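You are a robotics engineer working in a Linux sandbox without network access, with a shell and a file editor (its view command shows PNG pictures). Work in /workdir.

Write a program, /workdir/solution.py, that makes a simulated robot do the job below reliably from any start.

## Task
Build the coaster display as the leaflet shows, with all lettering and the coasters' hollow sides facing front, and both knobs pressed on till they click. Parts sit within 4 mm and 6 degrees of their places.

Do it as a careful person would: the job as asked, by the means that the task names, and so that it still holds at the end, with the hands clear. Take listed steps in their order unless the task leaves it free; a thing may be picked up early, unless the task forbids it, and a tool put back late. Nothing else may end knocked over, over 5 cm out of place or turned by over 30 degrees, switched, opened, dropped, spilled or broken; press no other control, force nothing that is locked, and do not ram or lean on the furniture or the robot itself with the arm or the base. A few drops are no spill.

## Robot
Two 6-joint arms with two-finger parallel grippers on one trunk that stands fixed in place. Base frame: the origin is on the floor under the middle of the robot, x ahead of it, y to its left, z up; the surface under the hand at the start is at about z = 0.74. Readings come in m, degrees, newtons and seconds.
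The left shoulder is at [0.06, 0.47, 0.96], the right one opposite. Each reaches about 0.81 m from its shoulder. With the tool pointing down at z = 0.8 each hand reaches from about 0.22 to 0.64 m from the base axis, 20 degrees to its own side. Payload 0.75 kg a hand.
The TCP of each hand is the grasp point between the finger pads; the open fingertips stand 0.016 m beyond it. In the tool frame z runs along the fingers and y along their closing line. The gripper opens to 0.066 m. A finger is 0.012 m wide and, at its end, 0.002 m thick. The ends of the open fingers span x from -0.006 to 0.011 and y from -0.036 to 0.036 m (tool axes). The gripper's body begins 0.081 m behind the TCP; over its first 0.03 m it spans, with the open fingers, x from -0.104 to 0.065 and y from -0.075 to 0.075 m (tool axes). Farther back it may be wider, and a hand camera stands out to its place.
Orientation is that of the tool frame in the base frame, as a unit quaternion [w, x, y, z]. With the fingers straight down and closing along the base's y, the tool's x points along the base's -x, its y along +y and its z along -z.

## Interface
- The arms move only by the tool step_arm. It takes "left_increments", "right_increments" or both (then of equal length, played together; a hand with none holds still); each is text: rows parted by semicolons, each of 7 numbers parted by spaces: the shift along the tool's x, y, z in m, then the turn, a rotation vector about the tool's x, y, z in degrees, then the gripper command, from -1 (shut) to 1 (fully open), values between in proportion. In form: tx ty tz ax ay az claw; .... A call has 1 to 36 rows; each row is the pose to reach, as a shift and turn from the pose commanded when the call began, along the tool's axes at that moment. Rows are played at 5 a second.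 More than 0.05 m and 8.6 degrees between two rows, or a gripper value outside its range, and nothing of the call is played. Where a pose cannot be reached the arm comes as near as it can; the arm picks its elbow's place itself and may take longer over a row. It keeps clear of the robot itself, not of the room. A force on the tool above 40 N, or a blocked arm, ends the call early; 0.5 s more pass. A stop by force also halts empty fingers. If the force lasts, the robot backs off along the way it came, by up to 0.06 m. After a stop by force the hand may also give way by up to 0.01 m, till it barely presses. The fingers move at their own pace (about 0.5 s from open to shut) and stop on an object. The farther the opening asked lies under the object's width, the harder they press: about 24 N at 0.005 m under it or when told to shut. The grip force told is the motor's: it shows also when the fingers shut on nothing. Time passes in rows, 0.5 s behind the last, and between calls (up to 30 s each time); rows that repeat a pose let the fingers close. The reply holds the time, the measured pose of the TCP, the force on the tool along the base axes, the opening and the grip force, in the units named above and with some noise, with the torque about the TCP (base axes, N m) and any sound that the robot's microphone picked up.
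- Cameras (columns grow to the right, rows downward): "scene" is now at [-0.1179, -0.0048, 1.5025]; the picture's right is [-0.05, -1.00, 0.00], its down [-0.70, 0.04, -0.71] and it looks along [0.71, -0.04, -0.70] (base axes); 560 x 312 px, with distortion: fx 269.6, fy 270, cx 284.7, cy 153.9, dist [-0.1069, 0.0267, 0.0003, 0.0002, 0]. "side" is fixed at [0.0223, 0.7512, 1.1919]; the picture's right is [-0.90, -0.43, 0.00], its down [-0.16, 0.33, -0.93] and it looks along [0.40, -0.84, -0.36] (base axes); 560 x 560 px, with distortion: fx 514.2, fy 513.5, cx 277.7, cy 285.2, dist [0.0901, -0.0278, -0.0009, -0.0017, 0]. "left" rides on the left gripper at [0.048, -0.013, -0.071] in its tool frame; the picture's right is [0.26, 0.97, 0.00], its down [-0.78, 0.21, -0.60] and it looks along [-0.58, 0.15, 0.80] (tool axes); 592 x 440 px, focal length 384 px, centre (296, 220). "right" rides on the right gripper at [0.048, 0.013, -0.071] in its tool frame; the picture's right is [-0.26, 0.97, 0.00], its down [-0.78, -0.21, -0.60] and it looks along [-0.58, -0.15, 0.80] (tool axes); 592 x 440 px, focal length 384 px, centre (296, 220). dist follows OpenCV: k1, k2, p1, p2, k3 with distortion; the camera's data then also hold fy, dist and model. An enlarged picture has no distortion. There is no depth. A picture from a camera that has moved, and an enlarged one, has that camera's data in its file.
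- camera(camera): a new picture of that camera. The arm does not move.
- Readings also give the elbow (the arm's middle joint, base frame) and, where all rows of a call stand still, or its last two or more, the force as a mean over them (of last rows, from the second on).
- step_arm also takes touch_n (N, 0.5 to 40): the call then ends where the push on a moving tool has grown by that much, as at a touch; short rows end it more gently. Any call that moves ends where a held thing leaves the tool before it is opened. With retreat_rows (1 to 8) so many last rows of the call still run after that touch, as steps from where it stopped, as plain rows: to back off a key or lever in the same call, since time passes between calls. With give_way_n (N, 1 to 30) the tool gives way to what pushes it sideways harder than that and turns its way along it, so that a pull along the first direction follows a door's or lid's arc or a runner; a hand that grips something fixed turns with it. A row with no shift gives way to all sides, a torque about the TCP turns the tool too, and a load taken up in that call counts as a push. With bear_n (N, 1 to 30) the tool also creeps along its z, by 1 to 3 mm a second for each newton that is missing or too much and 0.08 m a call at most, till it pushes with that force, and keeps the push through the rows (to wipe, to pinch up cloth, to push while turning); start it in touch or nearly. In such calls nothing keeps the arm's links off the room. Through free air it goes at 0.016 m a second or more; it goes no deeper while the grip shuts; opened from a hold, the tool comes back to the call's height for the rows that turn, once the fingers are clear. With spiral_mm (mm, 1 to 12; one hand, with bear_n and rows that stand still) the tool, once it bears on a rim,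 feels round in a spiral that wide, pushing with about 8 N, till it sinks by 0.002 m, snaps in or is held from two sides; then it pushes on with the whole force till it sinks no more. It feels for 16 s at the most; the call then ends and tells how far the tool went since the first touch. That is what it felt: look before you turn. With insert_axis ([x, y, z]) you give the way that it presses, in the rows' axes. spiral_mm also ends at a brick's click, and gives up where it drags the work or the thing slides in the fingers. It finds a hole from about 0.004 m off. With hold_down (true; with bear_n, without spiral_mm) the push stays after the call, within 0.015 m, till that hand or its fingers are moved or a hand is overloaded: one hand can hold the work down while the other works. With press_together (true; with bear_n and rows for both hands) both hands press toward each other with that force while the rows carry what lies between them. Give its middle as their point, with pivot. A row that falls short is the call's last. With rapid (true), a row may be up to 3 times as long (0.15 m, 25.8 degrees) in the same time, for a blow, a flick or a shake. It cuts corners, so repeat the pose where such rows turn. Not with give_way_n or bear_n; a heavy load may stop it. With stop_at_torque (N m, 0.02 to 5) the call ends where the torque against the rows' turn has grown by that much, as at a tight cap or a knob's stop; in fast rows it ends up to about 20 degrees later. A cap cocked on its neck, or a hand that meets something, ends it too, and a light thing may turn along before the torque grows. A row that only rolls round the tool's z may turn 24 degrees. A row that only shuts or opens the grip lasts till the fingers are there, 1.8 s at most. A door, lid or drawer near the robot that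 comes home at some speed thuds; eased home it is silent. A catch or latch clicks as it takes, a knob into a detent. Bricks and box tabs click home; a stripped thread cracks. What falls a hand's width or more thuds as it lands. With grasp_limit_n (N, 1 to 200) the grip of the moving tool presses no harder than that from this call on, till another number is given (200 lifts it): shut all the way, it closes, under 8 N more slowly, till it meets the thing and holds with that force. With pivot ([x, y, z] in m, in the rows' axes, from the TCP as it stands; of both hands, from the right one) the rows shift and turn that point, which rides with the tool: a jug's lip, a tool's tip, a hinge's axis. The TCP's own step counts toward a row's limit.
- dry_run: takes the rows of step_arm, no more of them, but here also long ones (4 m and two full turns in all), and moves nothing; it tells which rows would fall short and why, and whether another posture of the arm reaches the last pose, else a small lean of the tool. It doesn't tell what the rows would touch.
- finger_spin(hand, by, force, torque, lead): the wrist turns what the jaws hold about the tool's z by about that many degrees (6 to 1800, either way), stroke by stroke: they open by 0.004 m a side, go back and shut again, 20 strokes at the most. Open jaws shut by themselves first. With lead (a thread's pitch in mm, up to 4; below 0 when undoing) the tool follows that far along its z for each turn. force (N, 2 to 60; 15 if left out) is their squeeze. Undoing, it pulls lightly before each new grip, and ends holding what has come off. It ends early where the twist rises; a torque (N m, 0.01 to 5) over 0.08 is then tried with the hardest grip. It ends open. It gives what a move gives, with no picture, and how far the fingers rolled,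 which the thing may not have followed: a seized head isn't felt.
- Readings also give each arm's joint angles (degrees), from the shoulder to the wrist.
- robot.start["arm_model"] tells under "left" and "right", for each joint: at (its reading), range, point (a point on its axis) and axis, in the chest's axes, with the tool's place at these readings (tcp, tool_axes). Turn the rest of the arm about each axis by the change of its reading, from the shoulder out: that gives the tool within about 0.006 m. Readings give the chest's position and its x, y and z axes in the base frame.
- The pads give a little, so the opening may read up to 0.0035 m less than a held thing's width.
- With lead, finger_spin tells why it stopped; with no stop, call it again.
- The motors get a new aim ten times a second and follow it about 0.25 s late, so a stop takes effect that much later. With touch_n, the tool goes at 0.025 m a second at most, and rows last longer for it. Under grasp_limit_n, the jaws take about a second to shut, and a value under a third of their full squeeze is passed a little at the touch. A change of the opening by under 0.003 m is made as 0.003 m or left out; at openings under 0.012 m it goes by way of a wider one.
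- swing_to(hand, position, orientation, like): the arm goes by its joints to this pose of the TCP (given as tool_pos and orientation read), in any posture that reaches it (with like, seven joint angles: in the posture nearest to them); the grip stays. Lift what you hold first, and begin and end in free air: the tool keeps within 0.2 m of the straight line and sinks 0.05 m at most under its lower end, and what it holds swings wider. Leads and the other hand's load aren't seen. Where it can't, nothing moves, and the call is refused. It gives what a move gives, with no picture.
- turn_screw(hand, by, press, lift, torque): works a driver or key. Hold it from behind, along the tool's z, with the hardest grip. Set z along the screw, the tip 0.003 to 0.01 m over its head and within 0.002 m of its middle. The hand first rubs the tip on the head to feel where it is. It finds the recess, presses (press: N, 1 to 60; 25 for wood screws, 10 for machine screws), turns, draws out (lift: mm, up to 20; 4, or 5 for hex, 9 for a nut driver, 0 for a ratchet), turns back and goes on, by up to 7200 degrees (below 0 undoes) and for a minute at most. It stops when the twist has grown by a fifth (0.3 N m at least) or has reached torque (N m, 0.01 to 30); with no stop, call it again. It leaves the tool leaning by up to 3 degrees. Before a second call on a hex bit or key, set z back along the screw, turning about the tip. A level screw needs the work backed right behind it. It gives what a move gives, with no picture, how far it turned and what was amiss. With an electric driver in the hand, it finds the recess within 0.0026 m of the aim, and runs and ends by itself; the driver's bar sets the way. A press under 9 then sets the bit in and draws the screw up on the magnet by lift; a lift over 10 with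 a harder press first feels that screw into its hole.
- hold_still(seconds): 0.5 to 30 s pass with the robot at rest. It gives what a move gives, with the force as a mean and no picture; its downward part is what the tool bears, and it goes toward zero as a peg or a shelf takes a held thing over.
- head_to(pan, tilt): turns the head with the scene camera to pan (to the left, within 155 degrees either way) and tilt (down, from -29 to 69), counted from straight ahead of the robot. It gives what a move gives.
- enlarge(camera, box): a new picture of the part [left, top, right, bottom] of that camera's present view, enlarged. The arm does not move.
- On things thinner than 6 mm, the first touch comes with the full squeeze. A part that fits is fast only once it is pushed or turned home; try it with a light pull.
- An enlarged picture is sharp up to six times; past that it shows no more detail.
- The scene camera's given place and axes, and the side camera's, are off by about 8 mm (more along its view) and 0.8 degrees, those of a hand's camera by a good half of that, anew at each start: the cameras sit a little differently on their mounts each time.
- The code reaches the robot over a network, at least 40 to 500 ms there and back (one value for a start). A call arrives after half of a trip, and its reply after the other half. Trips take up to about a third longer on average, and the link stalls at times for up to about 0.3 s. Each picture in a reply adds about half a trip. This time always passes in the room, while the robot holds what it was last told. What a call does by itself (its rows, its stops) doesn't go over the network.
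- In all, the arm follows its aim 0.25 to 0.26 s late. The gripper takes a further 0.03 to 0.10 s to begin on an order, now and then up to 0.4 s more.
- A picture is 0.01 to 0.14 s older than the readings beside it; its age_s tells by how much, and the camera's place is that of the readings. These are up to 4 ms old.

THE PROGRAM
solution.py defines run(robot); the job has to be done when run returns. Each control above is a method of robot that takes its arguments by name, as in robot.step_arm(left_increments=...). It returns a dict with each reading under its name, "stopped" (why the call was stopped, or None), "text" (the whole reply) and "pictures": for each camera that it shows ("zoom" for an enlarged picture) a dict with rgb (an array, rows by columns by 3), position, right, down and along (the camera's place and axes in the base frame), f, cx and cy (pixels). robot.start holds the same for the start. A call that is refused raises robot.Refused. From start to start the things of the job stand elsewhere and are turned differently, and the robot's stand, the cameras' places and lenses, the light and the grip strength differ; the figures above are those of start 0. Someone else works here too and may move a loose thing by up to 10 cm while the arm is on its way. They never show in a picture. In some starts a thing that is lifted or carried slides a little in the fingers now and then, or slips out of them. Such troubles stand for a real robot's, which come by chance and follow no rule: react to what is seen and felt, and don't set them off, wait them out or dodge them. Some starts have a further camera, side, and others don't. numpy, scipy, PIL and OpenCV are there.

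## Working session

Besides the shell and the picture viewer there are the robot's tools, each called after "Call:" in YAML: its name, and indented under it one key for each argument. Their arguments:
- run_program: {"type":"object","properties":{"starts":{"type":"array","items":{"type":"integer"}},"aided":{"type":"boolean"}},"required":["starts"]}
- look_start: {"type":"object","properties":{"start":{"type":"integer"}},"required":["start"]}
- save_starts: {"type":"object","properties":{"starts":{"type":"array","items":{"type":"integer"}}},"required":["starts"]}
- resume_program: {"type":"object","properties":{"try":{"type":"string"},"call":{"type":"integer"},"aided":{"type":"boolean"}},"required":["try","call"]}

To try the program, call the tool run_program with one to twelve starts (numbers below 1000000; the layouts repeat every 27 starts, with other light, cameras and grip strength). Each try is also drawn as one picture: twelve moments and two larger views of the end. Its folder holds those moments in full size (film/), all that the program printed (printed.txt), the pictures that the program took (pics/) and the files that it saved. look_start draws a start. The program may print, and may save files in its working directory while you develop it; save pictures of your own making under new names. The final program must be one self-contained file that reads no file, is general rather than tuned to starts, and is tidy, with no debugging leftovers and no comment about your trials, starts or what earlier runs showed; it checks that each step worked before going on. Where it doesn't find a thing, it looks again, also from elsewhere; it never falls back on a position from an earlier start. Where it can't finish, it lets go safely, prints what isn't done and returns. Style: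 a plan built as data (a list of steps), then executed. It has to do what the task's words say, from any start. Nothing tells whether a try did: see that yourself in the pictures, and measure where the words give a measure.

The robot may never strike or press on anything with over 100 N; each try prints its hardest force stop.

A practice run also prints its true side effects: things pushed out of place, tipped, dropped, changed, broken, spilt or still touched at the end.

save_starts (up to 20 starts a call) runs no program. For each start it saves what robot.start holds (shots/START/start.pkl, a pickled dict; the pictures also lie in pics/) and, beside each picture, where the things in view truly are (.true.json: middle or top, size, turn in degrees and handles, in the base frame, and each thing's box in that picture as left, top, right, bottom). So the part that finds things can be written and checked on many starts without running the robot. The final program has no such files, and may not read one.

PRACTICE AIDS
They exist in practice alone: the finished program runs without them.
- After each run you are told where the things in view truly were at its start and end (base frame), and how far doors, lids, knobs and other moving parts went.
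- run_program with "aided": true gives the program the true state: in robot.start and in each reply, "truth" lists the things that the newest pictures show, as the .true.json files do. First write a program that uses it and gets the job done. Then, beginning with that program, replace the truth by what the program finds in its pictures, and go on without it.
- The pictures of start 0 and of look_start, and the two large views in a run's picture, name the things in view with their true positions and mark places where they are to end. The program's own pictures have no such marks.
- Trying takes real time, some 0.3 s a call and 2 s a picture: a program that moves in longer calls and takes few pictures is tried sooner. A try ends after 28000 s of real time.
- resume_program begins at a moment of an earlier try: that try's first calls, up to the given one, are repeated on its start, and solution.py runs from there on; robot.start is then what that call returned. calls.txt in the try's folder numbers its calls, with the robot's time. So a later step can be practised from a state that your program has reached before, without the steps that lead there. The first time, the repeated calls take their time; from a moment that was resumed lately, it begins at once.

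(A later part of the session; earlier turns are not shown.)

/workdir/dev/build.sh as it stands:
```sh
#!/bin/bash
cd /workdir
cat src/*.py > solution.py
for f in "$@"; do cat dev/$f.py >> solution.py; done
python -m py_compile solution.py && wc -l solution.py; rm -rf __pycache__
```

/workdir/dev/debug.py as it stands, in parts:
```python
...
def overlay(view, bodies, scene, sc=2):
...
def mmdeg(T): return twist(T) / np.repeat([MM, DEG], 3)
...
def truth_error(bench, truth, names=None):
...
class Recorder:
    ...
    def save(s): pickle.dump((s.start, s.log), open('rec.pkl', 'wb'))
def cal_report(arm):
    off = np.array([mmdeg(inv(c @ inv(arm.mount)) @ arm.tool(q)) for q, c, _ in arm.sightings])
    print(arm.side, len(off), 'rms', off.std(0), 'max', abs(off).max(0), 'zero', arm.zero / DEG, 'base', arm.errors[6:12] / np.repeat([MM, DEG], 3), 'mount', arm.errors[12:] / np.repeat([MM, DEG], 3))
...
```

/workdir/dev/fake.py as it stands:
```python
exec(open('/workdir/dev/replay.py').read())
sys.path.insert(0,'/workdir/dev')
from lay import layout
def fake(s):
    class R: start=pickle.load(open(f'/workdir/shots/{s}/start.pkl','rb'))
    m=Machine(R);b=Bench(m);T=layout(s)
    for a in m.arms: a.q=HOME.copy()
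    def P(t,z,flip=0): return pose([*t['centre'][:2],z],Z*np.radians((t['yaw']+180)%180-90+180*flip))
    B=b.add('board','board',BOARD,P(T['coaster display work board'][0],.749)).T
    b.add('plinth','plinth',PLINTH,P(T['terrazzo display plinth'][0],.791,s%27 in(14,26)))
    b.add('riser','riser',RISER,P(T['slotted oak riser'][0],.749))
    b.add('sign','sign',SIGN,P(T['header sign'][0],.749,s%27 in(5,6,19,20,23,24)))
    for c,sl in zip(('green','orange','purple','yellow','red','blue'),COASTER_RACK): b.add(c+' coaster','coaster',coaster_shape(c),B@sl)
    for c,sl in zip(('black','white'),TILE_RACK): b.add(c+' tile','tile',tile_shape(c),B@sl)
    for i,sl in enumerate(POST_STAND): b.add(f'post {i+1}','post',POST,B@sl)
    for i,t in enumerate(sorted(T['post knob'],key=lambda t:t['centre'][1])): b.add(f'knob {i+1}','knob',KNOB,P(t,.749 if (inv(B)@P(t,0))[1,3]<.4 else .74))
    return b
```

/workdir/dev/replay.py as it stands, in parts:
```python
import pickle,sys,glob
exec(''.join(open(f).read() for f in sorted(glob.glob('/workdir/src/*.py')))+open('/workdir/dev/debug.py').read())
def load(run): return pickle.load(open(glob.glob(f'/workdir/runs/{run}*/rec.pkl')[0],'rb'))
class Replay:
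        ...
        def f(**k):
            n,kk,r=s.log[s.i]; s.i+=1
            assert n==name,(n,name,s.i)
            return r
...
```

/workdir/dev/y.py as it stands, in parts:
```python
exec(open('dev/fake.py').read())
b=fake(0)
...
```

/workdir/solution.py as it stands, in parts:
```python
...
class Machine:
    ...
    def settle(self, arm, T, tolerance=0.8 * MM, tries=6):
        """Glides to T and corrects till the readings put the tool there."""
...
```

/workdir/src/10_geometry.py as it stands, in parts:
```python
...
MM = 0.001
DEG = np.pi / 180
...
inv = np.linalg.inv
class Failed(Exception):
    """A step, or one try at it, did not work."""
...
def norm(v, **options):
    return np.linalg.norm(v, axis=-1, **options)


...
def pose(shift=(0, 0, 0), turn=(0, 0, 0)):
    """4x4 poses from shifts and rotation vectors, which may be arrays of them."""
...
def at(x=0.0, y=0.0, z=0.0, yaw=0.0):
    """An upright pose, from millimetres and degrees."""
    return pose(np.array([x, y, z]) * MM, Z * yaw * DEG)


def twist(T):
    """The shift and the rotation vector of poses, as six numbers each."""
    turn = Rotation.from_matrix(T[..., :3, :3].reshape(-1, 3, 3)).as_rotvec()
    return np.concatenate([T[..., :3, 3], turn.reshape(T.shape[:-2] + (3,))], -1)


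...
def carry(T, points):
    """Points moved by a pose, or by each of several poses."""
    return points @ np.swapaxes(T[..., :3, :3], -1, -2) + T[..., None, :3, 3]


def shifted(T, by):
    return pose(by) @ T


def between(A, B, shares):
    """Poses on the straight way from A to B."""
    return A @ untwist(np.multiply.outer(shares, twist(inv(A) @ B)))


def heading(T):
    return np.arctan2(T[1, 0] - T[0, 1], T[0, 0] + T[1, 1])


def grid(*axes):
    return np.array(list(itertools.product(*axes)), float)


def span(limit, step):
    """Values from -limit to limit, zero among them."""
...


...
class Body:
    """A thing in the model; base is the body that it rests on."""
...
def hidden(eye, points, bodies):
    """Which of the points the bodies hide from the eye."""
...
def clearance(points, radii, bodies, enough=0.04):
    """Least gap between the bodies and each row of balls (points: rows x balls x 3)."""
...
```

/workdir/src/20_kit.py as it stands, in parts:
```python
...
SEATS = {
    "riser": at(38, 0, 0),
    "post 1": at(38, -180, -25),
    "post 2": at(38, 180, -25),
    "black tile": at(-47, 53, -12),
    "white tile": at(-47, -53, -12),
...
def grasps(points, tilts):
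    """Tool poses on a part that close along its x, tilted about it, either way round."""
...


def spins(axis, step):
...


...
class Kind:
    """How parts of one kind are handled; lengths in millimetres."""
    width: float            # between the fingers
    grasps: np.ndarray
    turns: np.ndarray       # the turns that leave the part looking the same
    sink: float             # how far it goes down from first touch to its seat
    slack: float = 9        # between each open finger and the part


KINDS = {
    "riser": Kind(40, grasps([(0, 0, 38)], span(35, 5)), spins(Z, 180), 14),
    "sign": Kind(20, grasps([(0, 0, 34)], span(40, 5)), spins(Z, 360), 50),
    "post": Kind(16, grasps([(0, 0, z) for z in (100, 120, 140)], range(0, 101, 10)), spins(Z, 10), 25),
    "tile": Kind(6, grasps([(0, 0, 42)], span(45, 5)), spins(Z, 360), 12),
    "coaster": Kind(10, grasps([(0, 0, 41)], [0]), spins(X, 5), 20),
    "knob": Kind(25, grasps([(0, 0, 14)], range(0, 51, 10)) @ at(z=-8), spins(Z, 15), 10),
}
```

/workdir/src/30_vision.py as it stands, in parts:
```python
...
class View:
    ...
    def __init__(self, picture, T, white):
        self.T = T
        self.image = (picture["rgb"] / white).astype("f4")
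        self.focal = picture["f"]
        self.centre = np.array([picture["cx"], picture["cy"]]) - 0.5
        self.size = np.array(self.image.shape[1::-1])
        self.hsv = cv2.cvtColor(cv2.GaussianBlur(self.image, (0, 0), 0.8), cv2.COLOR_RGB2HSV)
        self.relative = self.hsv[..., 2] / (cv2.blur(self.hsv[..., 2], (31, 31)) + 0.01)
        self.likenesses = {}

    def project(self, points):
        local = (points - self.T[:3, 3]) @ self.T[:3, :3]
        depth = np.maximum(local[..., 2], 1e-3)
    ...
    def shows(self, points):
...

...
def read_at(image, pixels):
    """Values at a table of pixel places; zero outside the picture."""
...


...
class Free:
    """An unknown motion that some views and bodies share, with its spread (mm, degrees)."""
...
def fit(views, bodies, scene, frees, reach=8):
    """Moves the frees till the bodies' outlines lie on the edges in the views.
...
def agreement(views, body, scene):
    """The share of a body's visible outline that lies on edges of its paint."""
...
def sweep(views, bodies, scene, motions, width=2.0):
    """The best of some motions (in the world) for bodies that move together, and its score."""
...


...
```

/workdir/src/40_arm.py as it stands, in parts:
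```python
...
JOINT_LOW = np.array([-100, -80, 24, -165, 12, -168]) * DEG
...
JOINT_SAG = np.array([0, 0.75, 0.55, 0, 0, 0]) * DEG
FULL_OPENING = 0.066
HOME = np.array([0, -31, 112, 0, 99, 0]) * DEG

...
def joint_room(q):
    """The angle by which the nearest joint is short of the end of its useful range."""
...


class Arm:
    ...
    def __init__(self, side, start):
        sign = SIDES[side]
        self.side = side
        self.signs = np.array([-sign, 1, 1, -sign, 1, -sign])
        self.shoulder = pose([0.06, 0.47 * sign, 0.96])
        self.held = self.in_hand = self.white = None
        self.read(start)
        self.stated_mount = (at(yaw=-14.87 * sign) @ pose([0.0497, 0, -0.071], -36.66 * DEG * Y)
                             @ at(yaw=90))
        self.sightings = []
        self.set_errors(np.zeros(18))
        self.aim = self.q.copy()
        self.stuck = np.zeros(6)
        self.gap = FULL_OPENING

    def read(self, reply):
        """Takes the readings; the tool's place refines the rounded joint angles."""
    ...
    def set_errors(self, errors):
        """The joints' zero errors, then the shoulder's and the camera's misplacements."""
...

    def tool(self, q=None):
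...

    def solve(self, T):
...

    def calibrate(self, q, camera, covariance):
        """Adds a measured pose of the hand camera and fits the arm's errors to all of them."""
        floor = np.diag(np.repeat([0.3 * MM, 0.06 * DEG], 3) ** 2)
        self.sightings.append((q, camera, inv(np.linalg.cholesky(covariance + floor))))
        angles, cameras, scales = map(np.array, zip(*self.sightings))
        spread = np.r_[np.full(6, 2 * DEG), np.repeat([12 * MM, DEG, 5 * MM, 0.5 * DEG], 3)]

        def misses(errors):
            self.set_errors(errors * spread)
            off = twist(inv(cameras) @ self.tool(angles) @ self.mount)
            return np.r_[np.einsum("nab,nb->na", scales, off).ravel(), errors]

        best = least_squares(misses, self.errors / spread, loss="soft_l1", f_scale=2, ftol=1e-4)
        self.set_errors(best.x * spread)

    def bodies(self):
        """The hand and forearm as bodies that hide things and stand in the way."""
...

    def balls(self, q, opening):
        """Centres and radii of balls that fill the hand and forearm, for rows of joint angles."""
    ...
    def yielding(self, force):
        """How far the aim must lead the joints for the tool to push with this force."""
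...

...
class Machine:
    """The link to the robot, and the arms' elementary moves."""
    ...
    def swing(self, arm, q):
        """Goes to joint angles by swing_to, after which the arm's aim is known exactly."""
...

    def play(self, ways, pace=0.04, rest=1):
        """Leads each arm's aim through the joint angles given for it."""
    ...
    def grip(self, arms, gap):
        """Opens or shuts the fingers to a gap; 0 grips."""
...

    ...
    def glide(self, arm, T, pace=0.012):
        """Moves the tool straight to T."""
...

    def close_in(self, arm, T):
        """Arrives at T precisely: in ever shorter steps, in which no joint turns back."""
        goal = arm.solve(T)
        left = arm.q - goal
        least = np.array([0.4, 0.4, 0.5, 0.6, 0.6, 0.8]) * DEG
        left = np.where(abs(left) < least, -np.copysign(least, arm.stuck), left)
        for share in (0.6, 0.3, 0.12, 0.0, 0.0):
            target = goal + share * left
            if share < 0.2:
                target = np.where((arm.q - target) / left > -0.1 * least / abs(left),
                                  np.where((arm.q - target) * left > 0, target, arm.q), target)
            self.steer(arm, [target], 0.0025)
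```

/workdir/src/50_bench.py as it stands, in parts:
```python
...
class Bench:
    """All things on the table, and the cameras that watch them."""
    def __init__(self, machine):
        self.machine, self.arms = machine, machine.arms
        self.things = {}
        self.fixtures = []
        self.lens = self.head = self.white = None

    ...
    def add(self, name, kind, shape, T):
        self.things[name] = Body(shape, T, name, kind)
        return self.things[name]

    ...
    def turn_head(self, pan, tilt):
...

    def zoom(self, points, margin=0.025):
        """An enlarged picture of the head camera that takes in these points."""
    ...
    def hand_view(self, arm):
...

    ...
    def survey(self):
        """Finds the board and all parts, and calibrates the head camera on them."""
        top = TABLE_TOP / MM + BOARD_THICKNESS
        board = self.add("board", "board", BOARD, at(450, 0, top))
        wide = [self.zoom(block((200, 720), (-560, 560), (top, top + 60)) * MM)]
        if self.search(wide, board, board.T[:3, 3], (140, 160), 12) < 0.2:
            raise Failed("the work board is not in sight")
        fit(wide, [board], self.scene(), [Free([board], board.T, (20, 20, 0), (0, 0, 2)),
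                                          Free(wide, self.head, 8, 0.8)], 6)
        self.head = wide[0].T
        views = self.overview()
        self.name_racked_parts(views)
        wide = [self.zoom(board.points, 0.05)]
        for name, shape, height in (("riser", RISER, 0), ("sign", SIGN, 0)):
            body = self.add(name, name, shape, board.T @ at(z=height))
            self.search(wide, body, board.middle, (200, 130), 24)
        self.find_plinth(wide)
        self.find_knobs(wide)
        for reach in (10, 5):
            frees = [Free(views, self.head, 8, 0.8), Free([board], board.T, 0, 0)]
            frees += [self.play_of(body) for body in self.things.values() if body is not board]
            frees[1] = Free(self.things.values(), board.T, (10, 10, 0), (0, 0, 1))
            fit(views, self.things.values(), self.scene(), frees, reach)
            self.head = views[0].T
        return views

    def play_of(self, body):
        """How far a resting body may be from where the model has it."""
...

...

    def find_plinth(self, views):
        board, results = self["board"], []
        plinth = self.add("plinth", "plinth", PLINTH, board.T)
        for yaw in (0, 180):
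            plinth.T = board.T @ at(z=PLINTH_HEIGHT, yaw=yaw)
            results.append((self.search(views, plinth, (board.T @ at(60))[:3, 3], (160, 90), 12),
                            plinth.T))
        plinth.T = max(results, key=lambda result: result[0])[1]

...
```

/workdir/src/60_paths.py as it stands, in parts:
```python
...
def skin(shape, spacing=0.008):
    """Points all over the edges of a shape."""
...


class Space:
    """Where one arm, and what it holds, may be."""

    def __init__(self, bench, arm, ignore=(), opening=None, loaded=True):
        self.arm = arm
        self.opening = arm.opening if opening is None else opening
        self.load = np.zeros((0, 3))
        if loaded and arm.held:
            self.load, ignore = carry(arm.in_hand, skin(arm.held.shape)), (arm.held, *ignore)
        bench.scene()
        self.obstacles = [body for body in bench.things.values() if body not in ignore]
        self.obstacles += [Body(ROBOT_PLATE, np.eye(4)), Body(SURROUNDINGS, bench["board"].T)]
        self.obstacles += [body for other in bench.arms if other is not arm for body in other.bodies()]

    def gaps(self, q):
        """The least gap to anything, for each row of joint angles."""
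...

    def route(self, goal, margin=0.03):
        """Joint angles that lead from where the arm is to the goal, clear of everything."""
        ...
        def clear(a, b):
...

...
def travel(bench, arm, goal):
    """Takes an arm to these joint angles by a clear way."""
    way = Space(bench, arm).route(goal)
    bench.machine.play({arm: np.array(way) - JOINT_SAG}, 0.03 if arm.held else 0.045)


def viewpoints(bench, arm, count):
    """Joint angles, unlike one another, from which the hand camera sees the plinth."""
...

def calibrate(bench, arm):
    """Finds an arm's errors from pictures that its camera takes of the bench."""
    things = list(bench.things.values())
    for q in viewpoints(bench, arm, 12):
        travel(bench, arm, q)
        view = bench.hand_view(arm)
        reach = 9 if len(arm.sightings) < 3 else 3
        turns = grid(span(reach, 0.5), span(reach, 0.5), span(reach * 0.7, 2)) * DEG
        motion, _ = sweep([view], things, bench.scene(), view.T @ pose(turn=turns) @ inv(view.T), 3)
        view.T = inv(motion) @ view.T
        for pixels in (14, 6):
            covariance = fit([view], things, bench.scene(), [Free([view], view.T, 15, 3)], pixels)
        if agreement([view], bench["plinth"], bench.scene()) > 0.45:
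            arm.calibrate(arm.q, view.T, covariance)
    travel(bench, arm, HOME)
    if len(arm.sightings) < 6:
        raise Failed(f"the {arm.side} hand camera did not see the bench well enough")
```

```bash
cd /workdir && python - <<'E'
p='src/40_arm.py';s=open(p).read()
old=s[s.index("    def close_in(self"):]
new='''    def settle(self, arm, T, points, tolerance):
        """Creeps till these points of the tool lie within a tolerance of their places at T."""
        for _ in range(5):
            if norm(carry(arm.tool(), points) - carry(T, points)).max() < tolerance:
                break
            self.glide(arm, T, CREEP)

    def relax(self, arms):
        """Takes the lead out of the aims, so that the hands push on nothing."""
        self.play({arm: [arm.q - JOINT_SAG] for arm in arms}, 0.005, rest=2)
'''
s=s.replace(old,new)
s=s.replace("HOME = np.array","CREEP = 0.001                                                          # m per row\nHOME = np.array")
open(p,'w').write(s)

p='src/50_bench.py';s=open(p).read()
s=s.replace("        self.fixtures = []\n","")
s=s.replace('''            frees = [Free(views, self.head, 8, 0.8), Free([board], board.T, 0, 0)]
            frees += [self.play_of(body) for body in self.things.values() if body is not board]
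            frees[1] = Free(self.things.values(), board.T, (10, 10, 0), (0, 0, 1))
            fit(views, self.things.values(), self.scene(), frees, reach)
            self.head = views[0].T
        return views
''','''            self.adjust(views, [Free(views, self.head, 8, 0.8)], reach)
            self.head = views[0].T
        self.read_sign(views)
        return views

    def adjust(self, views, frees, reach):
        """Fits all resting things, and the given frees, to the views."""
        board, *parts = self.things.values()
        frees = [*frees, Free([board, *parts], board.T, (10, 10, 0), (0, 0, 1)), *map(self.play_of, parts)]
        return fit(views, self.things.values(), self.scene(), frees, reach)

    def look(self, arm, part, goal=None, reach=8):
        """Corrects the arm, the part that it handles and the bench, from two fresh pictures."""
        view = self.hand_view(arm)
        scene = self.scene()
        points = part.points if goal is None else np.vstack([part.points, carry(goal, part.shape.points)])
        views = [view, self.zoom(points)]
        frees = [Free([arm, view, arm.held], arm.tool(), 1, 0.2),
                 Free(self.pile(self["board"]), self["board"].T, (1.5, 1.5, 0), (0, 0, 0.2)),
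                 Free(self.pile(self["plinth"]), self["plinth"].T, (1, 1, 0.1), (0.02, 0.02, 0.2)),
                 Free([part], arm.tool(), (2, 0.5, 2), (2, 4, 1)) if part is arm.held else self.play_of(part)]
        frees[0].members = [member for member in frees[0].members if member]
        fit(views, self.things.values(), scene, frees, reach)
        if arm.held:
            arm.in_hand = inv(arm.tool()) @ arm.held.T
        return agreement(views, part, scene)

    def pile(self, body):
        """A body and all that rests on it."""
        return [body] + [upper for other in self.things.values() if other.base is body
                         for upper in self.pile(other)]
''')
s=s.replace('''        self.things[name] = Body(shape, T, name, kind)
''','''        self.things[name] = Body(shape, T, name, kind, self.things.get("board"))
''')
s=s.replace('''    def find_plinth(self''','''    def read_sign(self, views):
        """Turns the sign's model round if its lettering is not on the side toward the robot."""
        sign = self["sign"]
        face = carry(sign.T, grid([-10], span(110, 1), np.arange(12, 29)) * MM)
        levels = []
        for view in views:
            seen = face[view.shows(face) & ~hidden(view.T[:3, 3], face, self.scene())]
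            if len(seen):
                levels.extend(read_at(view.image.min(2), view.project(seen)[0][None])[0])
        dark, light = np.percentile(levels, (15, 90))
        print('sign', dark, light)
        if light < 1.6 * dark + 0.03:
            sign.T = sign.T @ at(yaw=180)

    def find_plinth(self''')
open(p,'w').write(s)

p='src/60_paths.py';s=open(p).read()
old=s[s.index("def calibrate(bench, arm):"):]
new='''def sight_bench(bench, arm):
    """Views of the bench from many postures of an arm, which is calibrated roughly on the way."""
    things, shots = list(bench.things.values()), []
    for q in viewpoints(bench, arm, 12):
        travel(bench, arm, q)
        view = bench.hand_view(arm)
        reach = 9 if len(shots) < 3 else 3
        turns = grid(span(reach, 0.5), span(reach, 0.5), span(reach * 0.7, 2)) * DEG
        motion, _ = sweep([view], things, bench.scene(), view.T @ pose(turn=turns) @ inv(view.T), 3)
        view.T = inv(motion) @ view.T
        for pixels in (14, 6):
            covariance = fit([view], things, bench.scene(), [Free([view], view.T, 15, 3)], pixels)
        if agreement([view], bench["plinth"], bench.scene()) > 0.45:
            view.covariance, view.q = covariance, arm.q
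            shots.append(view)
            arm.calibrate(shots)
    travel(bench, arm, HOME)
    if len(shots) < 6:
        raise Failed(f"the {arm.side} hand camera did not see the bench well enough")
    return shots


def calibrate(bench):
    """Finds the errors of the arms and of the head camera, in one fit to many pictures."""
    shots = {arm: sight_bench(bench, arm) for arm in bench.arms}
    views, overview = [view for some in shots.values() for view in some], bench.overview()
    for reach in (5, 4):
        frees = [Free([view], view.T, 5, 1) for view in views] + [Free(overview, overview[0].T, 5, 0.5)]
        bench.adjust(views + overview, frees, reach)
    bench.head = overview[0].T
    for arm in bench.arms:
        arm.calibrate(shots[arm])
'''
s=s.replace(old,new)
s=s.replace('''    way = Space(bench, arm).route(goal)
''','''    arm.set_errors(arm.errors)
    way = Space(bench, arm).route(goal)
''')
open(p,'w').write(s)

p='src/40_arm.py';s=open(p).read()
old=s[s.index("    def calibrate(self, q"):s.index("        spread = np.r_[np.full(6, 2 * DEG)")]
new='''    def calibrate(self, views):
        """Fits the arm's errors to views of its camera, whose poses have been measured."""
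        floor = np.diag(np.repeat([0.3 * MM, 0.06 * DEG], 3) ** 2)
        angles, cameras = np.array([view.q for view in views]), np.array([view.T for view in views])
        scales = inv(np.linalg.cholesky([view.covariance + floor for view in views]))
'''
s=s.replace(old,new).replace("        self.sightings = []\n","")
open(p,'w').write(s)
p='src/30_vision.py';s=open(p).read()
s=s.replace('''        self.likenesses = {}

    def project''','''        self.likenesses = {}
        self.q = self.covariance = None

    def project''')
open(p,'w').write(s)
E
cat > src/70_choice.py <<'E'


# ---------------------------------------------------------------------------
# Choosing hands, grasps and resting places
# ---------------------------------------------------------------------------

BACK_OFF = at(z=-45)
HOVER = 18 * MM


def open_gap(kind):
    return (kind.width + 2 * kind.slack) * MM


def strain(arm, tools):
    """How awkward these tool poses are for an arm; infinite where it cannot take them."""
    q = arm.solve(tools)
    room = joint_room(q)
    stretch = np.maximum(0, 1 - (q[..., 2] - JOINT_LOW[2]) / (35 * DEG))
    camera_level = 1 + (tools @ arm.mount)[..., 2, 2]
    cost = (3 * stretch ** 2 + 2 * np.maximum(0, 1 - room / (15 * DEG)) ** 2
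            + 0.6 * (1 + tools[..., 2, 2]) + 0.6 * camera_level ** 2)
    return np.where(room > 0, cost, np.inf)


def visit_costs(bench, arm, part, T, ignore=()):
    """The cost of taking a part from T or leaving it there, for each grasp and each turn."""
    kind = KINDS[part.kind]
    tools = T @ kind.holds
    stages = np.array([tools, tools @ BACK_OFF, shifted(tools, Z * (kind.sink * MM + HOVER))])
    cost, q = strain(arm, stages).max(0), arm.solve(stages)
    cost[abs(q - q[0]).max((0, -1)) > 50 * DEG] = np.inf
    fine = np.isfinite(cost)
    if fine.any():
        around = Space(bench, arm, [part, *ignore], open_gap(kind), alone=True)
        gap = np.min([around.gaps(stage[fine]) for stage in q], axis=0)
        cost[fine] += np.where(gap > 2 * MM, 3 * np.maximum(0, 1 - gap / (12 * MM)) ** 2, np.inf)
    return cost


@dataclass
class Carry:
    """A way to bring a part to a goal: the arm, and its hold on the part at the start."""
    cost: float
    arm: Arm
    hold: np.ndarray
    goal: np.ndarray


def best_carry(bench, part, start, goal, ignore=()):
    options = []
    for arm in bench.arms:
        take = visit_costs(bench, arm, part, start)
        if np.isfinite(take).any():
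            total = take + visit_costs(bench, arm, part, goal, ignore).min(1, keepdims=True)
            hold = KINDS[part.kind].holds[np.unravel_index(total.argmin(), total.shape)]
            options.append(Carry(total.min(), arm, hold, goal))
    return min(options, key=lambda way: way.cost, default=Carry(np.inf, None, None, goal))


def is_free(bench, part, T, margin):
    """Whether a part would stand at T with this much room to every other part and rack."""
    points = carry(T, skin(part.shape))
    points[:, 2] = np.maximum(points[:, 2], T[2, 3] + margin + 10 * MM)
    others = [body for body in bench.things.values() if body is not part]
    return clearance(points[None], np.zeros(len(points)), others)[0] > margin


def best_stopover(bench, part, spots, goal, ignore=()):
    """The carry to that one of the free spots from which the part gets on best to its goal."""
    options = []
    for spot in spots:
        if is_free(bench, part, spot, 18 * MM):
            way = best_carry(bench, part, part.T, spot)
            if np.isfinite(way.cost):
                way.cost += best_carry(bench, part, spot, goal, ignore).cost
                options.append(way)
    return min(options, key=lambda way: way.cost, default=Carry(np.inf, None, None, goal))
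E
python - <<'E'
p='/workdir/src/60_paths.py';s=open(p).read()
s=s.replace("opening=None, loaded=True):","opening=None, alone=False):").replace("if loaded and arm.held:","if arm.held and not alone:")
s=s.replace('''        self.obstacles += [body for other in bench.arms if other is not arm for body in other.bodies()]
''','''        if not alone:
            self.obstacles += [body for other in bench.arms if other is not arm for body in other.bodies()]
''')
open(p,'w').write(s)
p='/workdir/src/20_kit.py';s=open(p).read()
s=s.replace('''    slack: float = 9        # between each open finger and the part
''','''    slack: float = 9        # between each open finger and the part

    @property
    def holds(self):
        return self.turns[None] @ self.grasps[:, None]
''')
s=s.replace('''spins(X, 5), 20),''','''spins(X, 5), 20, 7),''')
s=s.replace('''spins(Z, 15), 10),
''','''spins(Z, 15), 10),
    "pin": Kind(8, at(z=9) @ grasps([(0, 0, 0)], range(0, 61, 10)) @ at(z=-12), spins(Z, 10), 0),
''')
open(p,'w').write(s)
E
cat > dev/x.py <<'E'
exec(open('dev/fake.py').read())
PX=float(sys.argv[1])
for s in map(int,sys.argv[2:]):
    b=fake(s);B=b['board'].T;out=[];t0=time.time()
    tl=lambda T:np.degrees(np.arccos(-T[2,2]))
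    def rep(n,w):
        p=b[n];out.append('%s %s%.1f(%d)'%(n[:2]+n[-1],w.arm.side[0],w.cost,tl(p.T@w.hold)) if w.cost<99 else n[:2]+n[-1]+' XXXX');p.T=w.goal
    rev=s in (14,26)
    x=max(-100,(PX-B[0,3])/MM);y=np.clip(-B[1,3]/MM,-35,35)
    P=B@at(x,y,42,180*rev)
    spots=[B@at(10,sd*y,-9,yaw) for sd in (1,-1) for y in (445,505) for yaw in (90,-90)]
    for n in ('sign','riser'):
        w=best_stopover(b,b[n],spots,P@SEATS[n],[b[k] for k in ('plinth','riser','sign')]);rep(n,w);out.append(str(mmdeg(inv(B)@w.goal)[[1,5]].round()))
    b['plinth'].T=P
    for n in SEATS:
        g=P@SEATS[n]
        if rev and n[:4] in('post','knob'): g=P@SEATS[n[:5]+str(3-int(n[5]))]
        rep(n,best_carry(b,b[n],b[n].T,g))
    print(s,P[:2,3],*out,'%.0fs'%(time.time()-t0))
E
python dev/x.py .36 0 4 6 14 16 18 22 24 26
```

```text
0 [0.36 0.  ] sin r0.2(4) [-445.   90.] rir r0.1(4) [-505.   90.] rir r0.1(10) po1 l1.0(59) po2 l0.0(9) ble l0.0(5) whe l0.0(10) pur r0.2(4) blr r0.0(4) grr r0.0(5) yer r0.8(4) orr r0.8(4) rer r0.8(5) sin r0.2(29) kn1 l6.4(49) kn2 l0.8(0) 4s
4 [ 0.4 -0. ] sin l0.7(10) [505. -90.] rir r0.5(19) [-445.   90.] rir r0.1(19) po1 l2.1(79) po2 l0.0(9) ble l0.0(5) whe l0.1(20) pur r0.2(4) blr r3.7(34) grr r0.0(4) yer r1.0(4) orr r0.8(4) rer r0.8(14) sin l0.7(30) kn1 XXXX kn2 l0.8(0) 3s
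6 [0.36 0.05] sin l0.1(5) [445. -90.] rir l0.1(5) [505.  90.] rir l0.0(5) po1 l0.4(49) po2 l0.0(9) ble l0.0(5) whe l0.0(5) pur r0.3(4) blr r0.4(19) grr r0.0(4) yer r2.9(4) orr r0.8(4) rer r0.8(5) sin l0.1(15) kn1 l2.5(39) kn2 l0.8(0) 4s
14 [ 0.36 -0.  ] sin r1.7(4) [-445.  -90.] rir r0.2(4) [-505.   90.] rir r0.0(4) po1 l0.5(49) po2 l0.0(9) ble l0.9(19) whe l0.1(0) pur r0.0(5) blr r0.1(0) grr r0.1(5) yer r0.8(5) orr r0.8(5) rer r0.9(5) sin r0.0(15) kn1 l3.5(49) kn2 l0.8(0) 4s
16 [ 0.37 -0.04] sin r0.1(4) [-445.   90.] rir r0.1(4) [-505.   90.] rir r0.0(4) po1 l3.5(79) po2 l0.0(9) ble l0.0(5) whe l0.1(25) pur r0.1(4) blr r0.0(9) grr r0.0(5) yer r0.8(4) orr r0.8(4) rer r0.8(5) sin r0.1(24) kn1 XXXX kn2 l0.8(0) 3s
18 [0.37 0.02] sin l0.2(5) [445. -90.] rir l0.1(5) [505.  90.] rir l0.0(10) po1 l0.7(49) po2 l0.0(9) ble l0.0(5) whe l0.0(5) pur r0.2(4) blr r0.4(24) grr r0.0(4) yer r1.1(4) orr r0.8(4) rer r0.8(5) sin l0.1(25) kn1 l4.3(49) kn2 l0.8(0) 4s
22 [ 0.37 -0.04] sin r0.2(24) [-445.   90.] rir r0.1(4) [-505.   90.] rir r0.0(4) po1 l2.7(69) po2 l0.1(9) ble l0.0(5) whe l0.1(20) pur r0.1(4) blr r0.0(4) grr r0.0(5) yer r0.8(4) orr r0.8(4) rer r0.8(5) sin r0.1(19) kn1 XXXX kn2 l0.8(0) 2s
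24 [ 0.41 -0.  ] sin r1.7(0) [-445.   90.] rir r0.3(14) [-505.   90.] rir r0.2(19) po1 l2.5(79) po2 l0.1(19) ble l0.0(5) whe l0.1(20) pur r0.2(4) blr r1.5(29) grr r0.0(4) yer r1.1(4) orr r0.8(4) rer r0.8(4) sin r1.6(29) kn1 XXXX kn2 l0.8(0) 3s
26 [ 0.41 -0.02] sin r0.1(5) [-445.  -90.] rir r1.2(4) [-505.   90.] rir r0.0(4) po1 l1.2(59) po2 l0.1(19) ble XXXX whe l2.5(4) pur r0.0(5) blr r2.9(24) grr r0.1(5) yer r0.8(5) orr r0.8(5) rer r1.1(0) sin r0.1(20) kn1 XXXX kn2 l0.8(0) 3s
```

```bash
cd /workdir && cat > src/80_skills.py <<'E'


# ---------------------------------------------------------------------------
# Skills
# ---------------------------------------------------------------------------

SEEN = 0.4
TIPS = np.array([[0, 0, 0.016], [0, 0, -0.02]])


def make_room(bench, arm):
    for other in bench.arms:
        if other is not arm and abs(other.q - HOME).max() > 5 * DEG:
            travel(bench, other, HOME)


def reach_for(bench, arm, part, hold, kind):
    """Brings the open fingers to either side of a part."""
    machine = bench.machine
    machine.grip([arm], open_gap(kind))
    travel(bench, arm, arm.solve(part.T @ hold @ BACK_OFF))
    if bench.look(arm, part, reach=12) < SEEN:
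        raise Failed(f"the {part.name} is not where it was")
    machine.glide(arm, part.T @ hold @ at(z=-22), 0.006)
    machine.settle(arm, part.T @ hold @ at(z=-22), TIPS, 2 * MM)
    machine.glide(arm, part.T @ hold, 0.004)
    machine.settle(arm, part.T @ hold, TIPS, 1.2 * MM)


def take(bench, part, way):
    """Grips a part and lifts it clear."""
    machine, arm, kind = bench.machine, way.arm, KINDS[part.kind]
    make_room(bench, arm)
    reach_for(bench, arm, part, way.hold, kind)
    machine.grip([arm], 0)
    print('  grip', arm.opening, mmdeg(inv(part.T @ way.hold) @ arm.tool()))
    if abs(arm.opening / MM - kind.width + 1.5) > 4.5:
        raise Failed(f"the fingers did not close on the {part.name}")
    arm.held, arm.in_hand, part.base = part, inv(arm.tool()) @ part.T, None
    lifted = shifted(arm.tool(), Z * (kind.sink * MM + HOVER))
    machine.glide(arm, lifted, 0.005)
    if bench.look(arm, part) < SEEN:
        raise Failed(f"the {part.name} did not come up with the hand")


def tool_for(arm, goal):
    """The tool's pose that puts the held part at a goal."""
    return goal @ inv(arm.in_hand)


def best_turn(bench, arm, goal):
    """That one of a goal's look-alike poses which the arm serves best with its present hold."""
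    part, kind = arm.held, KINDS[arm.held.kind]
    holds = kind.turns @ inv(arm.in_hand)
    cost = visit_costs(bench, arm, part, goal, holds=holds)
    if not np.isfinite(cost).any():
        raise Failed(f"the {arm.side} hand cannot bring the {part.name} to its place")
    return kind.turns[cost.argmin()]


def bring(bench, arm, base, seat, sink):
    """Lowers the held part into a seat, given in the frame of the base."""
    machine, part = bench.machine, arm.held
    seat = seat @ best_turn(bench, arm, base.T @ seat)

    def above(height):
        return shifted(tool_for(arm, base.T @ seat), Z * height)

    def foot():
        points = carry(seat, part.shape.points)
        return carry(arm.in_hand, part.shape.points[points[:, 2] < points[:, 2].min() + 3 * MM])

    travel(bench, arm, arm.solve(above(sink + HOVER)))
    for height, tolerance in ((sink + HOVER, None), (sink + 4 * MM, 0.8 * MM)):
        if tolerance:
            machine.glide(arm, above(height), 0.003)
            machine.settle(arm, above(height), foot(), 1.5 * MM)
        if bench.look(arm, part, base.T @ seat) < SEEN:
            raise Failed(f"the {part.name} is not in the hand")
    machine.settle(arm, above(sink + 3 * MM), foot(), 0.8 * MM)
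    print('  entry', mmdeg(inv(above(sink + 3 * MM) @ arm.in_hand) @ arm.tool() @ arm.in_hand))
    for height in [*np.arange(sink - 4 * MM, 0, -8 * MM), -2 * MM, -2 * MM]:
        machine.glide(arm, above(height), 0.002)
        print('  at %.0f' % (height / MM), mmdeg(inv(base.T @ seat) @ arm.tool() @ arm.in_hand), arm.force)
    bench.look(arm, part, base.T @ seat)
    print('  seen', mmdeg(inv(base.T @ seat) @ part.T))


def let_go(bench, arm, base):
    """Opens the fingers and draws them back."""
    machine, part = bench.machine, arm.held
    bench.scene()
    machine.relax([arm])
    machine.grip([arm], open_gap(KINDS[part.kind]))
    arm.held, part.base = None, base
    machine.glide(arm, arm.tool() @ BACK_OFF, 0.008)
    return bench.look(arm, part)


def move(bench, part, way, base, sink):
    seat = inv(base.T) @ way.goal
    take(bench, part, way)
    bring(bench, way.arm, base, seat, sink)
    seen = let_go(bench, way.arm, base)
    print('  left', seen, mmdeg(inv(base.T @ seat) @ part.T))


def pin_holds(bench, goal):
    """For each arm, a hold on the plinth by the nearer pin that serves all the way to the goal."""
    plinth, holds = bench["plinth"], {}
    pins = sorted((at(38, y) for y in (53, -53)), key=lambda pin: -(plinth.T @ pin)[1, 3])
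    for arm, pin in zip(bench.arms, pins):
        options = pin @ KINDS["pin"].holds.reshape(-1, 4, 4)
        tools = between(plinth.T, goal, np.linspace(0, 1, 4))[:, None] @ options
        tools = np.vstack([tools, tools[[0, -1]] @ BACK_OFF])
        cost, q = strain(arm, tools).max(0), arm.solve(tools)
        cost[abs(np.diff(q[:4], axis=0)).max((0, 2)) > 25 * DEG] = np.inf
        cost += 1.5 * abs(tools[0, :, 1, 1])
        centres, radii = arm.balls(q[0], open_gap(KINDS["pin"]))
        own_side = carry(inv(plinth.T), centres)[..., 1] * np.sign(pin[1, 3]) - radii
        cost[own_side.min(1) < 8 * MM] = np.inf
        if not np.isfinite(cost).any():
            raise Failed(f"the {arm.side} hand cannot reach the plinth")
        holds[arm] = options[cost.argmin()]
        print(arm.side, cost.min(), (plinth.T @ holds[arm])[:3, 2])
    return holds


def draw_plinth(bench, goal):
    """Slides the plinth to a goal with both hands, which take part of its weight."""
    machine, plinth = bench.machine, bench["plinth"]
    holds = pin_holds(bench, goal)
    for arm, hold in holds.items():
        reach_for(bench, arm, plinth, hold, KINDS["pin"])
    machine.grip(bench.arms, 0)
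    print([arm.opening for arm in bench.arms])
    holds = {arm: inv(plinth.T) @ arm.tool() for arm in bench.arms}
    pulls = {arm: Z * 5.0 for arm in bench.arms}
    start = plinth.T
    for _ in range(40):
        left = twist(inv(plinth.T) @ goal)
        if norm(left[:2]) < 6 * MM:
            break
        target = between(plinth.T, goal, min(1, 0.015 / norm(left[:2])))
        machine.play({arm: [arm.solve(target @ holds[arm]) - JOINT_SAG + arm.yielding(pulls[arm])]
                      for arm in bench.arms}, 0.006)
        for arm in bench.arms:
            miss = (target @ holds[arm] - arm.tool())[:3, 3] * [1, 1, 0]
            pull = pulls[arm] * [0.9, 0.9, 1] + 200 * miss
            pulls[arm] = pull * min(1, 22 / norm(pull))
        now, then = (np.array([tool[:3, 3] for tool in tools]) for tools in (
            [arm.tool() for arm in bench.arms], [start @ hold for hold in holds.values()]))
        (x, y, _), (u, v, _) = now[0] - now[1], then[0] - then[1]
        plinth.T = (pose(now.mean(0) * [1, 1, 0], Z * (np.arctan2(y, x) - np.arctan2(v, u)))
                    @ pose(-then.mean(0) * [1, 1, 0]) @ start)
        print('  drag', mmdeg(inv(goal) @ plinth.T)[[0, 1, 5]], (now - then)[:, 2] / MM, *pulls.values(), *[arm.force for arm in bench.arms], [arm.opening for arm in bench.arms])
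    machine.relax(bench.arms)
    machine.grip(bench.arms, open_gap(KINDS["pin"]))
    for arm in bench.arms:
        machine.glide(arm, arm.tool() @ BACK_OFF, 0.008)
    print([bench.look(arm, plinth, reach=20) for arm in bench.arms], mmdeg(inv(goal) @ plinth.T))
E
python - <<'E'
p='/workdir/src/70_choice.py';s=open(p).read()
s=s.replace("def visit_costs(bench, arm, part, T, ignore=()):","def visit_costs(bench, arm, part, T, ignore=(), holds=None):").replace("tools = T @ kind.holds","tools = T @ (kind.holds if holds is None else holds)")
open(p,'w').write(s)
E
cat > dev/t3.py <<'E'
def run(robot):
    R = Recorder(robot); trace()
    try:
        m = Machine(R); b = Bench(m)
        for arm in m.arms: m.swing(arm, HOME)
        b.turn_head(0, 52)
        b.survey()
        calibrate(b)
        print(truth_error(b, robot.start['truth']))
        board = b['board']; B = board.T
        rev = abs(heading(b['plinth'].T)) > 1.5
        P = B @ at(max(-100, (.36 - B[0, 3]) / MM), np.clip(-B[1, 3] / MM, -35, 35), 42, 180 * rev)
        spots = [B @ at(10, sd * y, -9, yaw) for sd in (1, -1) for y in (445, 505) for yaw in (90, -90)]
        for n in ('sign', 'riser'):
            w = best_stopover(b, b[n], spots, P @ SEATS[n], [b[k] for k in ('plinth', 'riser', 'sign')])
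            print(n, w.arm.side, w.cost); move(b, b[n], w, board, 0); b[n].base = None
        draw_plinth(b, P)
        for n in SEATS:
            w = best_carry(b, b[n], b[n].T, b['plinth'].T @ SEATS[n])
            if w.cost > 99: print(n, 'no way'); continue
            print(n, w.arm.side, w.cost, len(R.log)); move(b, b[n], w, b['plinth'], KINDS[b[n].kind].sink * MM)
    except Failed as f:
        print('FAILED', f)
    finally: R.save(); dump()
E
python - <<'E'
p='/workdir/dev/debug.py';s=open(p).read()
s=s[:s.index("def cal_report")]+'''LOOKS = []
def trace():
    old_fit, old_look = fit, Bench.look
    last = {}
    def f(views, *a, **k):
        last['v'] = views; return old_fit(views, *a, **k)
    globals()['fit'] = f
    def look(self, arm, part, *a, **k):
        before = part.T.copy(); A = arm.T.copy(); tool = arm.tool()
        r = old_look(self, arm, part, *a, **k)
        n = len(LOOKS)
        print('   look', n, part.name, '%.2f' % r, 'part', mmdeg(inv(before) @ part.T), 'arm', (arm.tool() - tool)[:3, 3] / MM)
        ims = [overlay(v, self.things.values(), self.scene(), 1) for v in last['v']]
        ims = [cv2.resize(i, None, fx=330 / i.shape[0], fy=330 / i.shape[0], interpolation=cv2.INTER_AREA) for i in ims]
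        im = np.hstack(ims); cv2.putText(im, '%d %s %.2f' % (n, part.name, r), (4, 16), 0, .55, (0, 255, 0), 2)
        LOOKS.append(cv2.imencode('.jpg', im, [cv2.IMWRITE_JPEG_QUALITY, 92])[1])
        return r
    Bench.look = look
def dump(): pickle.dump(LOOKS, open('looks.pkl', 'wb'))
'''
open(p,'w').write(s)
E
cat > dev/looks.py <<'E'
import sys,glob,pickle,cv2,numpy as np
# usage: looks.py run i j k ...
L=pickle.load(open(glob.glob(f'/workdir/runs/{sys.argv[1]}*/looks.pkl')[0],'rb'))
ims=[cv2.imdecode(L[int(i)],1) for i in sys.argv[2:]]
W=max(i.shape[1] for i in ims); ims=[cv2.copyMakeBorder(i,0,0,0,W-i.shape[1],0) for i in ims]
c=2 if len(ims)>3 else 1
ims+=[ims[0]*0]*(-len(ims)%c)
cv2.imwrite('/workdir/dev/a.png',np.vstack([np.hstack(ims[i:i+c]) for i in range(0,len(ims),c)]))
E
dev/build.sh debug t3
```

```text
1447 solution.py
```

Call:
run_program:
  starts: [2]
  aided: true

```text
start 2: the program ran to its end; ended at 432 s after 238 calls; force stops 0; side effects: none; picture: runs/011_start2/film.png
truly, at the start (base frame, m): terrazzo display plinth middle [0.501, 0.001, 0.777], turned -89.0 degrees; slotted oak riser middle [0.376, -0.001, 0.771], turned -89.0 degrees; purple display coaster middle [0.394, -0.321, 0.8], turned -89.0 degrees; blue display coaster middle [0.556, -0.302, 0.8], turned -89.0 degrees; green display coaster middle [0.286, -0.323, 0.8], turned -89.0 degrees; yellow display coaster middle [0.448, -0.304, 0.8], turned -89.0 degrees; orange display coaster middle [0.34, -0.306, 0.8], turned -89.0 degrees; red display coaster middle [0.502, -0.319, 0.8], turned -89.0 degrees; sign post middle [0.525, 0.342, 0.852], turned -89.0 degrees; sign post middle [0.526, 0.272, 0.852], turned -89.0 degrees; header sign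 middle [0.296, -0.002, 0.769], turned -89.0 degrees; black price tile middle [0.346, 0.303, 0.774], turned -89.0 degrees; white price tile middle [0.286, 0.302, 0.774], turned -89.0 degrees; post knob middle [0.435, 0.34, 0.762], turned -89.0 degrees; post knob middle [0.418, 0.241, 0.762], turned -166.0 degrees; coaster display work board middle [0.416, 0.0, 0.753], turned -89.0 degrees
truly, at the end (base frame, m): terrazzo display plinth middle [0.357, 0.001, 0.777], turned -90.0 degrees; slotted oak riser middle [0.394, 0.001, 0.813], turned -90.0 degrees; purple display coaster middle [0.393, -0.321, 0.8], turned -89.0 degrees; blue display coaster middle [0.555, -0.302, 0.8], turned -89.0 degrees; green display coaster middle [0.285, -0.323, 0.8], turned -89.0 degrees; yellow display coaster middle [0.447, -0.304, 0.8], turned -89.0 degrees; orange display coaster middle [0.339, -0.306, 0.8], turned -89.0 degrees; red display coaster middle [0.501, -0.319, 0.8], turned -89.0 degrees; sign post middle [0.524, 0.341, 0.852], turned -89.0 degrees; sign post middle [0.525, 0.271, 0.852], turned -89.0 degrees; header sign middle [0.42, 0.444, 0.76], turned -179.0 degrees; black price tile middle [0.344, 0.303, 0.774], turned -89.0 degrees; white price tile middle [0.284, 0.302, 0.774], turned -89.0 degrees; post knob middle [0.434, 0.34, 0.762], turned -89.0 degrees; post knob middle [0.416, 0.241, 0.762], turned -166.0 degrees; coaster display work board middle [0.414, 0.0, 0.753], turned -89.0 degrees
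15.9  1.8 -0.7] [14.1 -1.   0. ] [0.0078, 0.0078]
  drag [27.42 -0.76 -0.54] [0.82 0.89] [-13.34  -0.5    5.  ] [-12.98   0.83   5.  ] [16.8  0.9  0.2] [14.5 -3.2 -0.1] [0.0078, 0.0078]
  drag [18.9  -0.2  -1.31] [0.75 0.78] [-13.52  -0.39   5.  ] [-12.75   0.86   5.  ] [16.6  0.6 -0.3] [14.3 -3.1  0.4] [0.0078, 0.0078]
  drag [9.67 0.46 0.06] [0.61 0.76] [-13.25  -0.54   5.  ] [-12.69   0.62   5.  ] [15.   4.2  1.4] [15.9 -1.1  0.4] [0.0078, 0.0078]
  drag [ 7.66  0.16 -0.29] [0.85 0.92] [-13.52  -0.51   5.  ] [-12.89   0.53   5.  ] [15.6 -0.5 -0.5] [17.4  0.3  0.1] [0.0078, 0.0078]
  drag [ 6.91  0.27 -0.21] [1.08 0.87] [-13.59  -0.52   5.  ] [-12.94   0.43   5.  ] [15.7  0.8  0.1] [16.8 -0.6 -0.2] [0.0078, 0.0078]
  drag [ 6.82  0.22 -0.2 ] [1.09 0.86] [-13.64  -0.51   5.  ] [-12.97   0.34   5.  ] [15.3  2.1 -0.1] [16.2 -1.  -0.2] [0.0078, 0.0078]
  drag [ 6.01  0.19 -0.38] [0.8  0.76] [-13.56  -0.48   5.  ] [-12.79   0.3    5.  ] [14.3  3.4 -0.7] [17.2  0.  -0.4] [0.0078, 0.0078]
  drag [ 5.93  0.19 -0.39] [0.79 0.76] [-13.47  -0.45   5.  ] [-12.62   0.26   5.  ] [15.3  3.4 -0.1] [15.1 -1.2  0.6] [0.0078, 0.0078]
   look 14 plinth 0.99 part [ 0.45  0.52  0.12  0.   -0.   -0.05] arm [ 0.84 -0.13 -0.25]
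   look 15 plinth 0.98 part [-0.07 -0.12  0.13 -0.    0.   -0.01] arm [-0.35  0.05  0.44]
[np.float32(0.9863572), np.float32(0.9831198)] [ 6.32  0.59  0.08  0.01  0.01 -0.45]
riser left 0.05362308693454462 192
   look 16 riser 0.98 part [-0.02 -0.07 -0.   -0.    0.   -0.  ] arm [ 0.79 -0.7  -0.04]
  grip 0.0398 [-0.06  2.52 -1.1  -0.12  0.05 -0.53]
   look 17 riser 0.84 part [-0.23 -5.68 28.95 -1.15  0.94  0.09] arm [ 0.21 -0.47 -0.93]
   look 18 riser 0.94 part [500.73 -23.73  58.3    1.09  -2.18  89.62] arm [ 0.05 -0.2  -1.02]
   look 19 riser 0.99 part [ -3.61  -0.87 -11.14  -0.28  -0.62  -0.01] arm [ 0.54 -0.26 -0.19]
  entry [-1.4   1.41 -1.72  0.43  0.51  0.47]
  at 10 [ 2.41 -1.72 13.4  -0.54 -0.61 -0.28] [-0.1 -0.8 -3.7]
  at 2 [ 2.16 -1.42 11.14 -0.67 -0.19  0.11] [0.5 0.5 9.2]
  at -2 [ 2.01 -1.45 10.74 -0.76 -0.27  0.32] [-2.9  7.2 17. ]
  at -2 [ 2.39 -1.81  9.86 -0.91 -0.55  0.22] [-5.  10.7 26.6]
   look 20 riser 0.98 part [ 1.9  -1.48 -6.59 -0.11  2.12  0.13] arm [ 0.45 -0.34  0.29]
  seen [ 1.93 -1.32 10.76 -0.08  0.69  0.14]
   look 21 riser 0.23 part [ 1.01 -0.79 -0.01 -0.   -0.   -0.22] arm [ 0.76 -0.44 -0.36]
  left 0.22689502 [ 3.17 -2.3  10.75 -0.08  0.69 -0.08]
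post 1 left 0.8461168952372531 237
FAILED the left arm has no clear way
```

```bash
cd /workdir && head -40 runs/011_start2/printed.txt | cut -c1-220; python dev/looks.py 011 12 13 17 19 20 21
```

```text
sign 0.1557444825768471 0.8809741497039795
purple(1 0 -1) blueco(1 -0 -1) greenc(2 0 -1) yellow(1 0 -1) orange(1 0 -1) redcoa(2 0 -1) blackt(-0 1 -0) whitet(-0 1 0) post1(1 0 -0) post2(1 -0 -0) riser(0 0 0) sign(0 -0 0) plinth(-0 1 5) knob1(0 0 0) knob2(-0 0 1)
sign left 0.15482109133300817
   look 0 sign 0.86 part [-0.04 -0.05  0.   -0.    0.    0.  ] arm [-0.15 -0.58 -0.67]
  grip 0.0195 [ 0.09  0.47  0.31 -0.01  0.01 -0.1 ]
   look 1 sign 0.99 part [-1.52  4.24 60.83  0.96 -0.15  0.99] arm [-0.   -0.6   2.17]
   look 2 sign 0.99 part [143.42 434.49 -55.47  -0.27  -0.76 -91.11] arm [ 0.52 -0.75 -0.13]
   look 3 sign 0.99 part [ -3.91  -7.99 -14.64  -0.35   0.02   0.45] arm [ 0.44 -0.74 -0.22]
  entry [ 0.02 -1.4  -0.76 -0.45 -0.08  0.04]
  at -2 [0.33 2.32 0.06 0.53 0.31 0.09] [1.5 0.4 1.2]
  at -2 [ 0.64  0.97 -0.35  0.21 -0.04 -0.04] [ 0.8 -0.6  1.1]
   look 4 sign 0.99 part [ 1.04 -0.05 -4.16 -0.16 -0.05  0.12] arm [ 0.29 -0.63  0.04]
  seen [ 1.37  1.32 -0.08 -0.02  0.06  0.02]
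   look 5 sign 0.99 part [-0.05  0.09 -0.   -0.   -0.    0.  ] arm [ 0.28 -0.4  -0.01]
  left 0.9912988 [ 1.39  1.38 -0.08 -0.02  0.06  0.02]
riser left 0.06622007479455534
   look 6 riser 1.00 part [ 0.2   0.09  0.   -0.   -0.   -0.02] arm [-0.01 -0.48 -0.91]
  grip 0.0398 [ 0.88 -0.03  0.05  0.11  0.08  0.2 ]
   look 7 riser 0.98 part [-3.63  6.16 18.44  0.83  1.    0.1 ] arm [ 0.69 -0.35  0.35]
   look 8 riser 0.93 part [ 58.1  496.27 -14.13   1.87  -1.31 -90.53] arm [ 0.35 -0.57 -0.5 ]
   look 9 riser 0.98 part [ -1.35  -4.62 -14.54  -1.22  -1.6    0.42] arm [ 0.3  -0.61 -0.19]
  entry [ 0.25  0.36 -0.18  0.13 -0.15  0.27]
  at -2 [ 0.23  2.01 -0.08  0.47  0.08 -0.24] [-0.6  1.3 -0.5]
  at -2 [ 0.21  1.55  0.05  0.35  0.07 -0.23] [ 1.5  0.  -0.1]
   look 10 riser 0.95 part [ 0.34  1.58 -5.35  0.14  0.58 -0.17] arm [ 0.11 -0.66 -0.13]
  seen [ 0.79  1.51 -0.14  0.01  0.13 -0.23]
   look 11 riser 0.97 part [ 0.47 -0.07 -0.   -0.    0.    0.06] arm [ 0.41 -0.68  0.23]
  left 0.97012705 [ -1.29  -1.36  -0.14  -0.2    0.01 179.83]
left 0.24889263911199044 [ 0.01 -0.64 -0.77]
right 0.3769698266089646 [ 0.1   0.64 -0.77]
   look 12 plinth 0.96 part [-0.33 -0.03  0.02  0.    0.    0.09] arm [ 0.31 -0.76 -0.58]
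   look 13 plinth 0.96 part [-0.08 -0.03  0.04 -0.   -0.   -0.04] arm [-0.74  0.7  -0.34]
[0.0078, 0.0078]
  drag [144.65  -1.61  -0.41] [0.39 0.36] [-2.05  0.03  5.  ] [-1.88  0.15  5.  ] [ 15.2 -10.3  -5.7] [14.  10.1 -4.9] [0.0078, 0.0078]
  drag [140.51  -2.14  -0.81] [1.25 1.  ] [-4.11  0.14  5.  ] [-3.77  0.33  5.  ] [13.6 -8.6 -5.5] [15.1  8.5 -4.7] [0.0078, 0.0078]
  drag [134.91  -2.53  -1.28] [0.75 0.29] [-5.7   0.21  5.  ] [-5.16  0.52  5.  ] [17.  -8.5 -3.4] [14.8  7.2 -4.2] [0.0078, 0.0078]
  drag [128.63  -2.36  -1.01] [0.44 0.39] [-6.85  0.07  5.  ] [-6.41  0.53  5.  ] [10.9 -3.8 -1.4] [14.9  5.3 -5.5] [0.0078, 0.0078]
  drag [122.81  -1.95  -0.99] [0.87 0.48] [-8.02 -0.08  5.  ] [-7.59  0.51  5.  ] [15.7 -6.  -3.2] [13.   4.6 -2.9] [0.0078, 0.0078]
  drag [116.13  -1.91  -0.81] [0.79 0.5 ] [-8.87 -0.17  5.  ] [-8.5   0.55  5.  ] [10.2 -2.2 -5.8] [13.6  3.6 -1.8] [0.0078, 0.0078]
  drag [110.61  -1.38  -0.7 ] [0.79 0.58] [-9.87 -0.36  5.  ] [-9.55  0.51  5.  ] [16.9 -3.5  0.5] [16.   3.9 -4.4] [0.0078, 0.0078]
```

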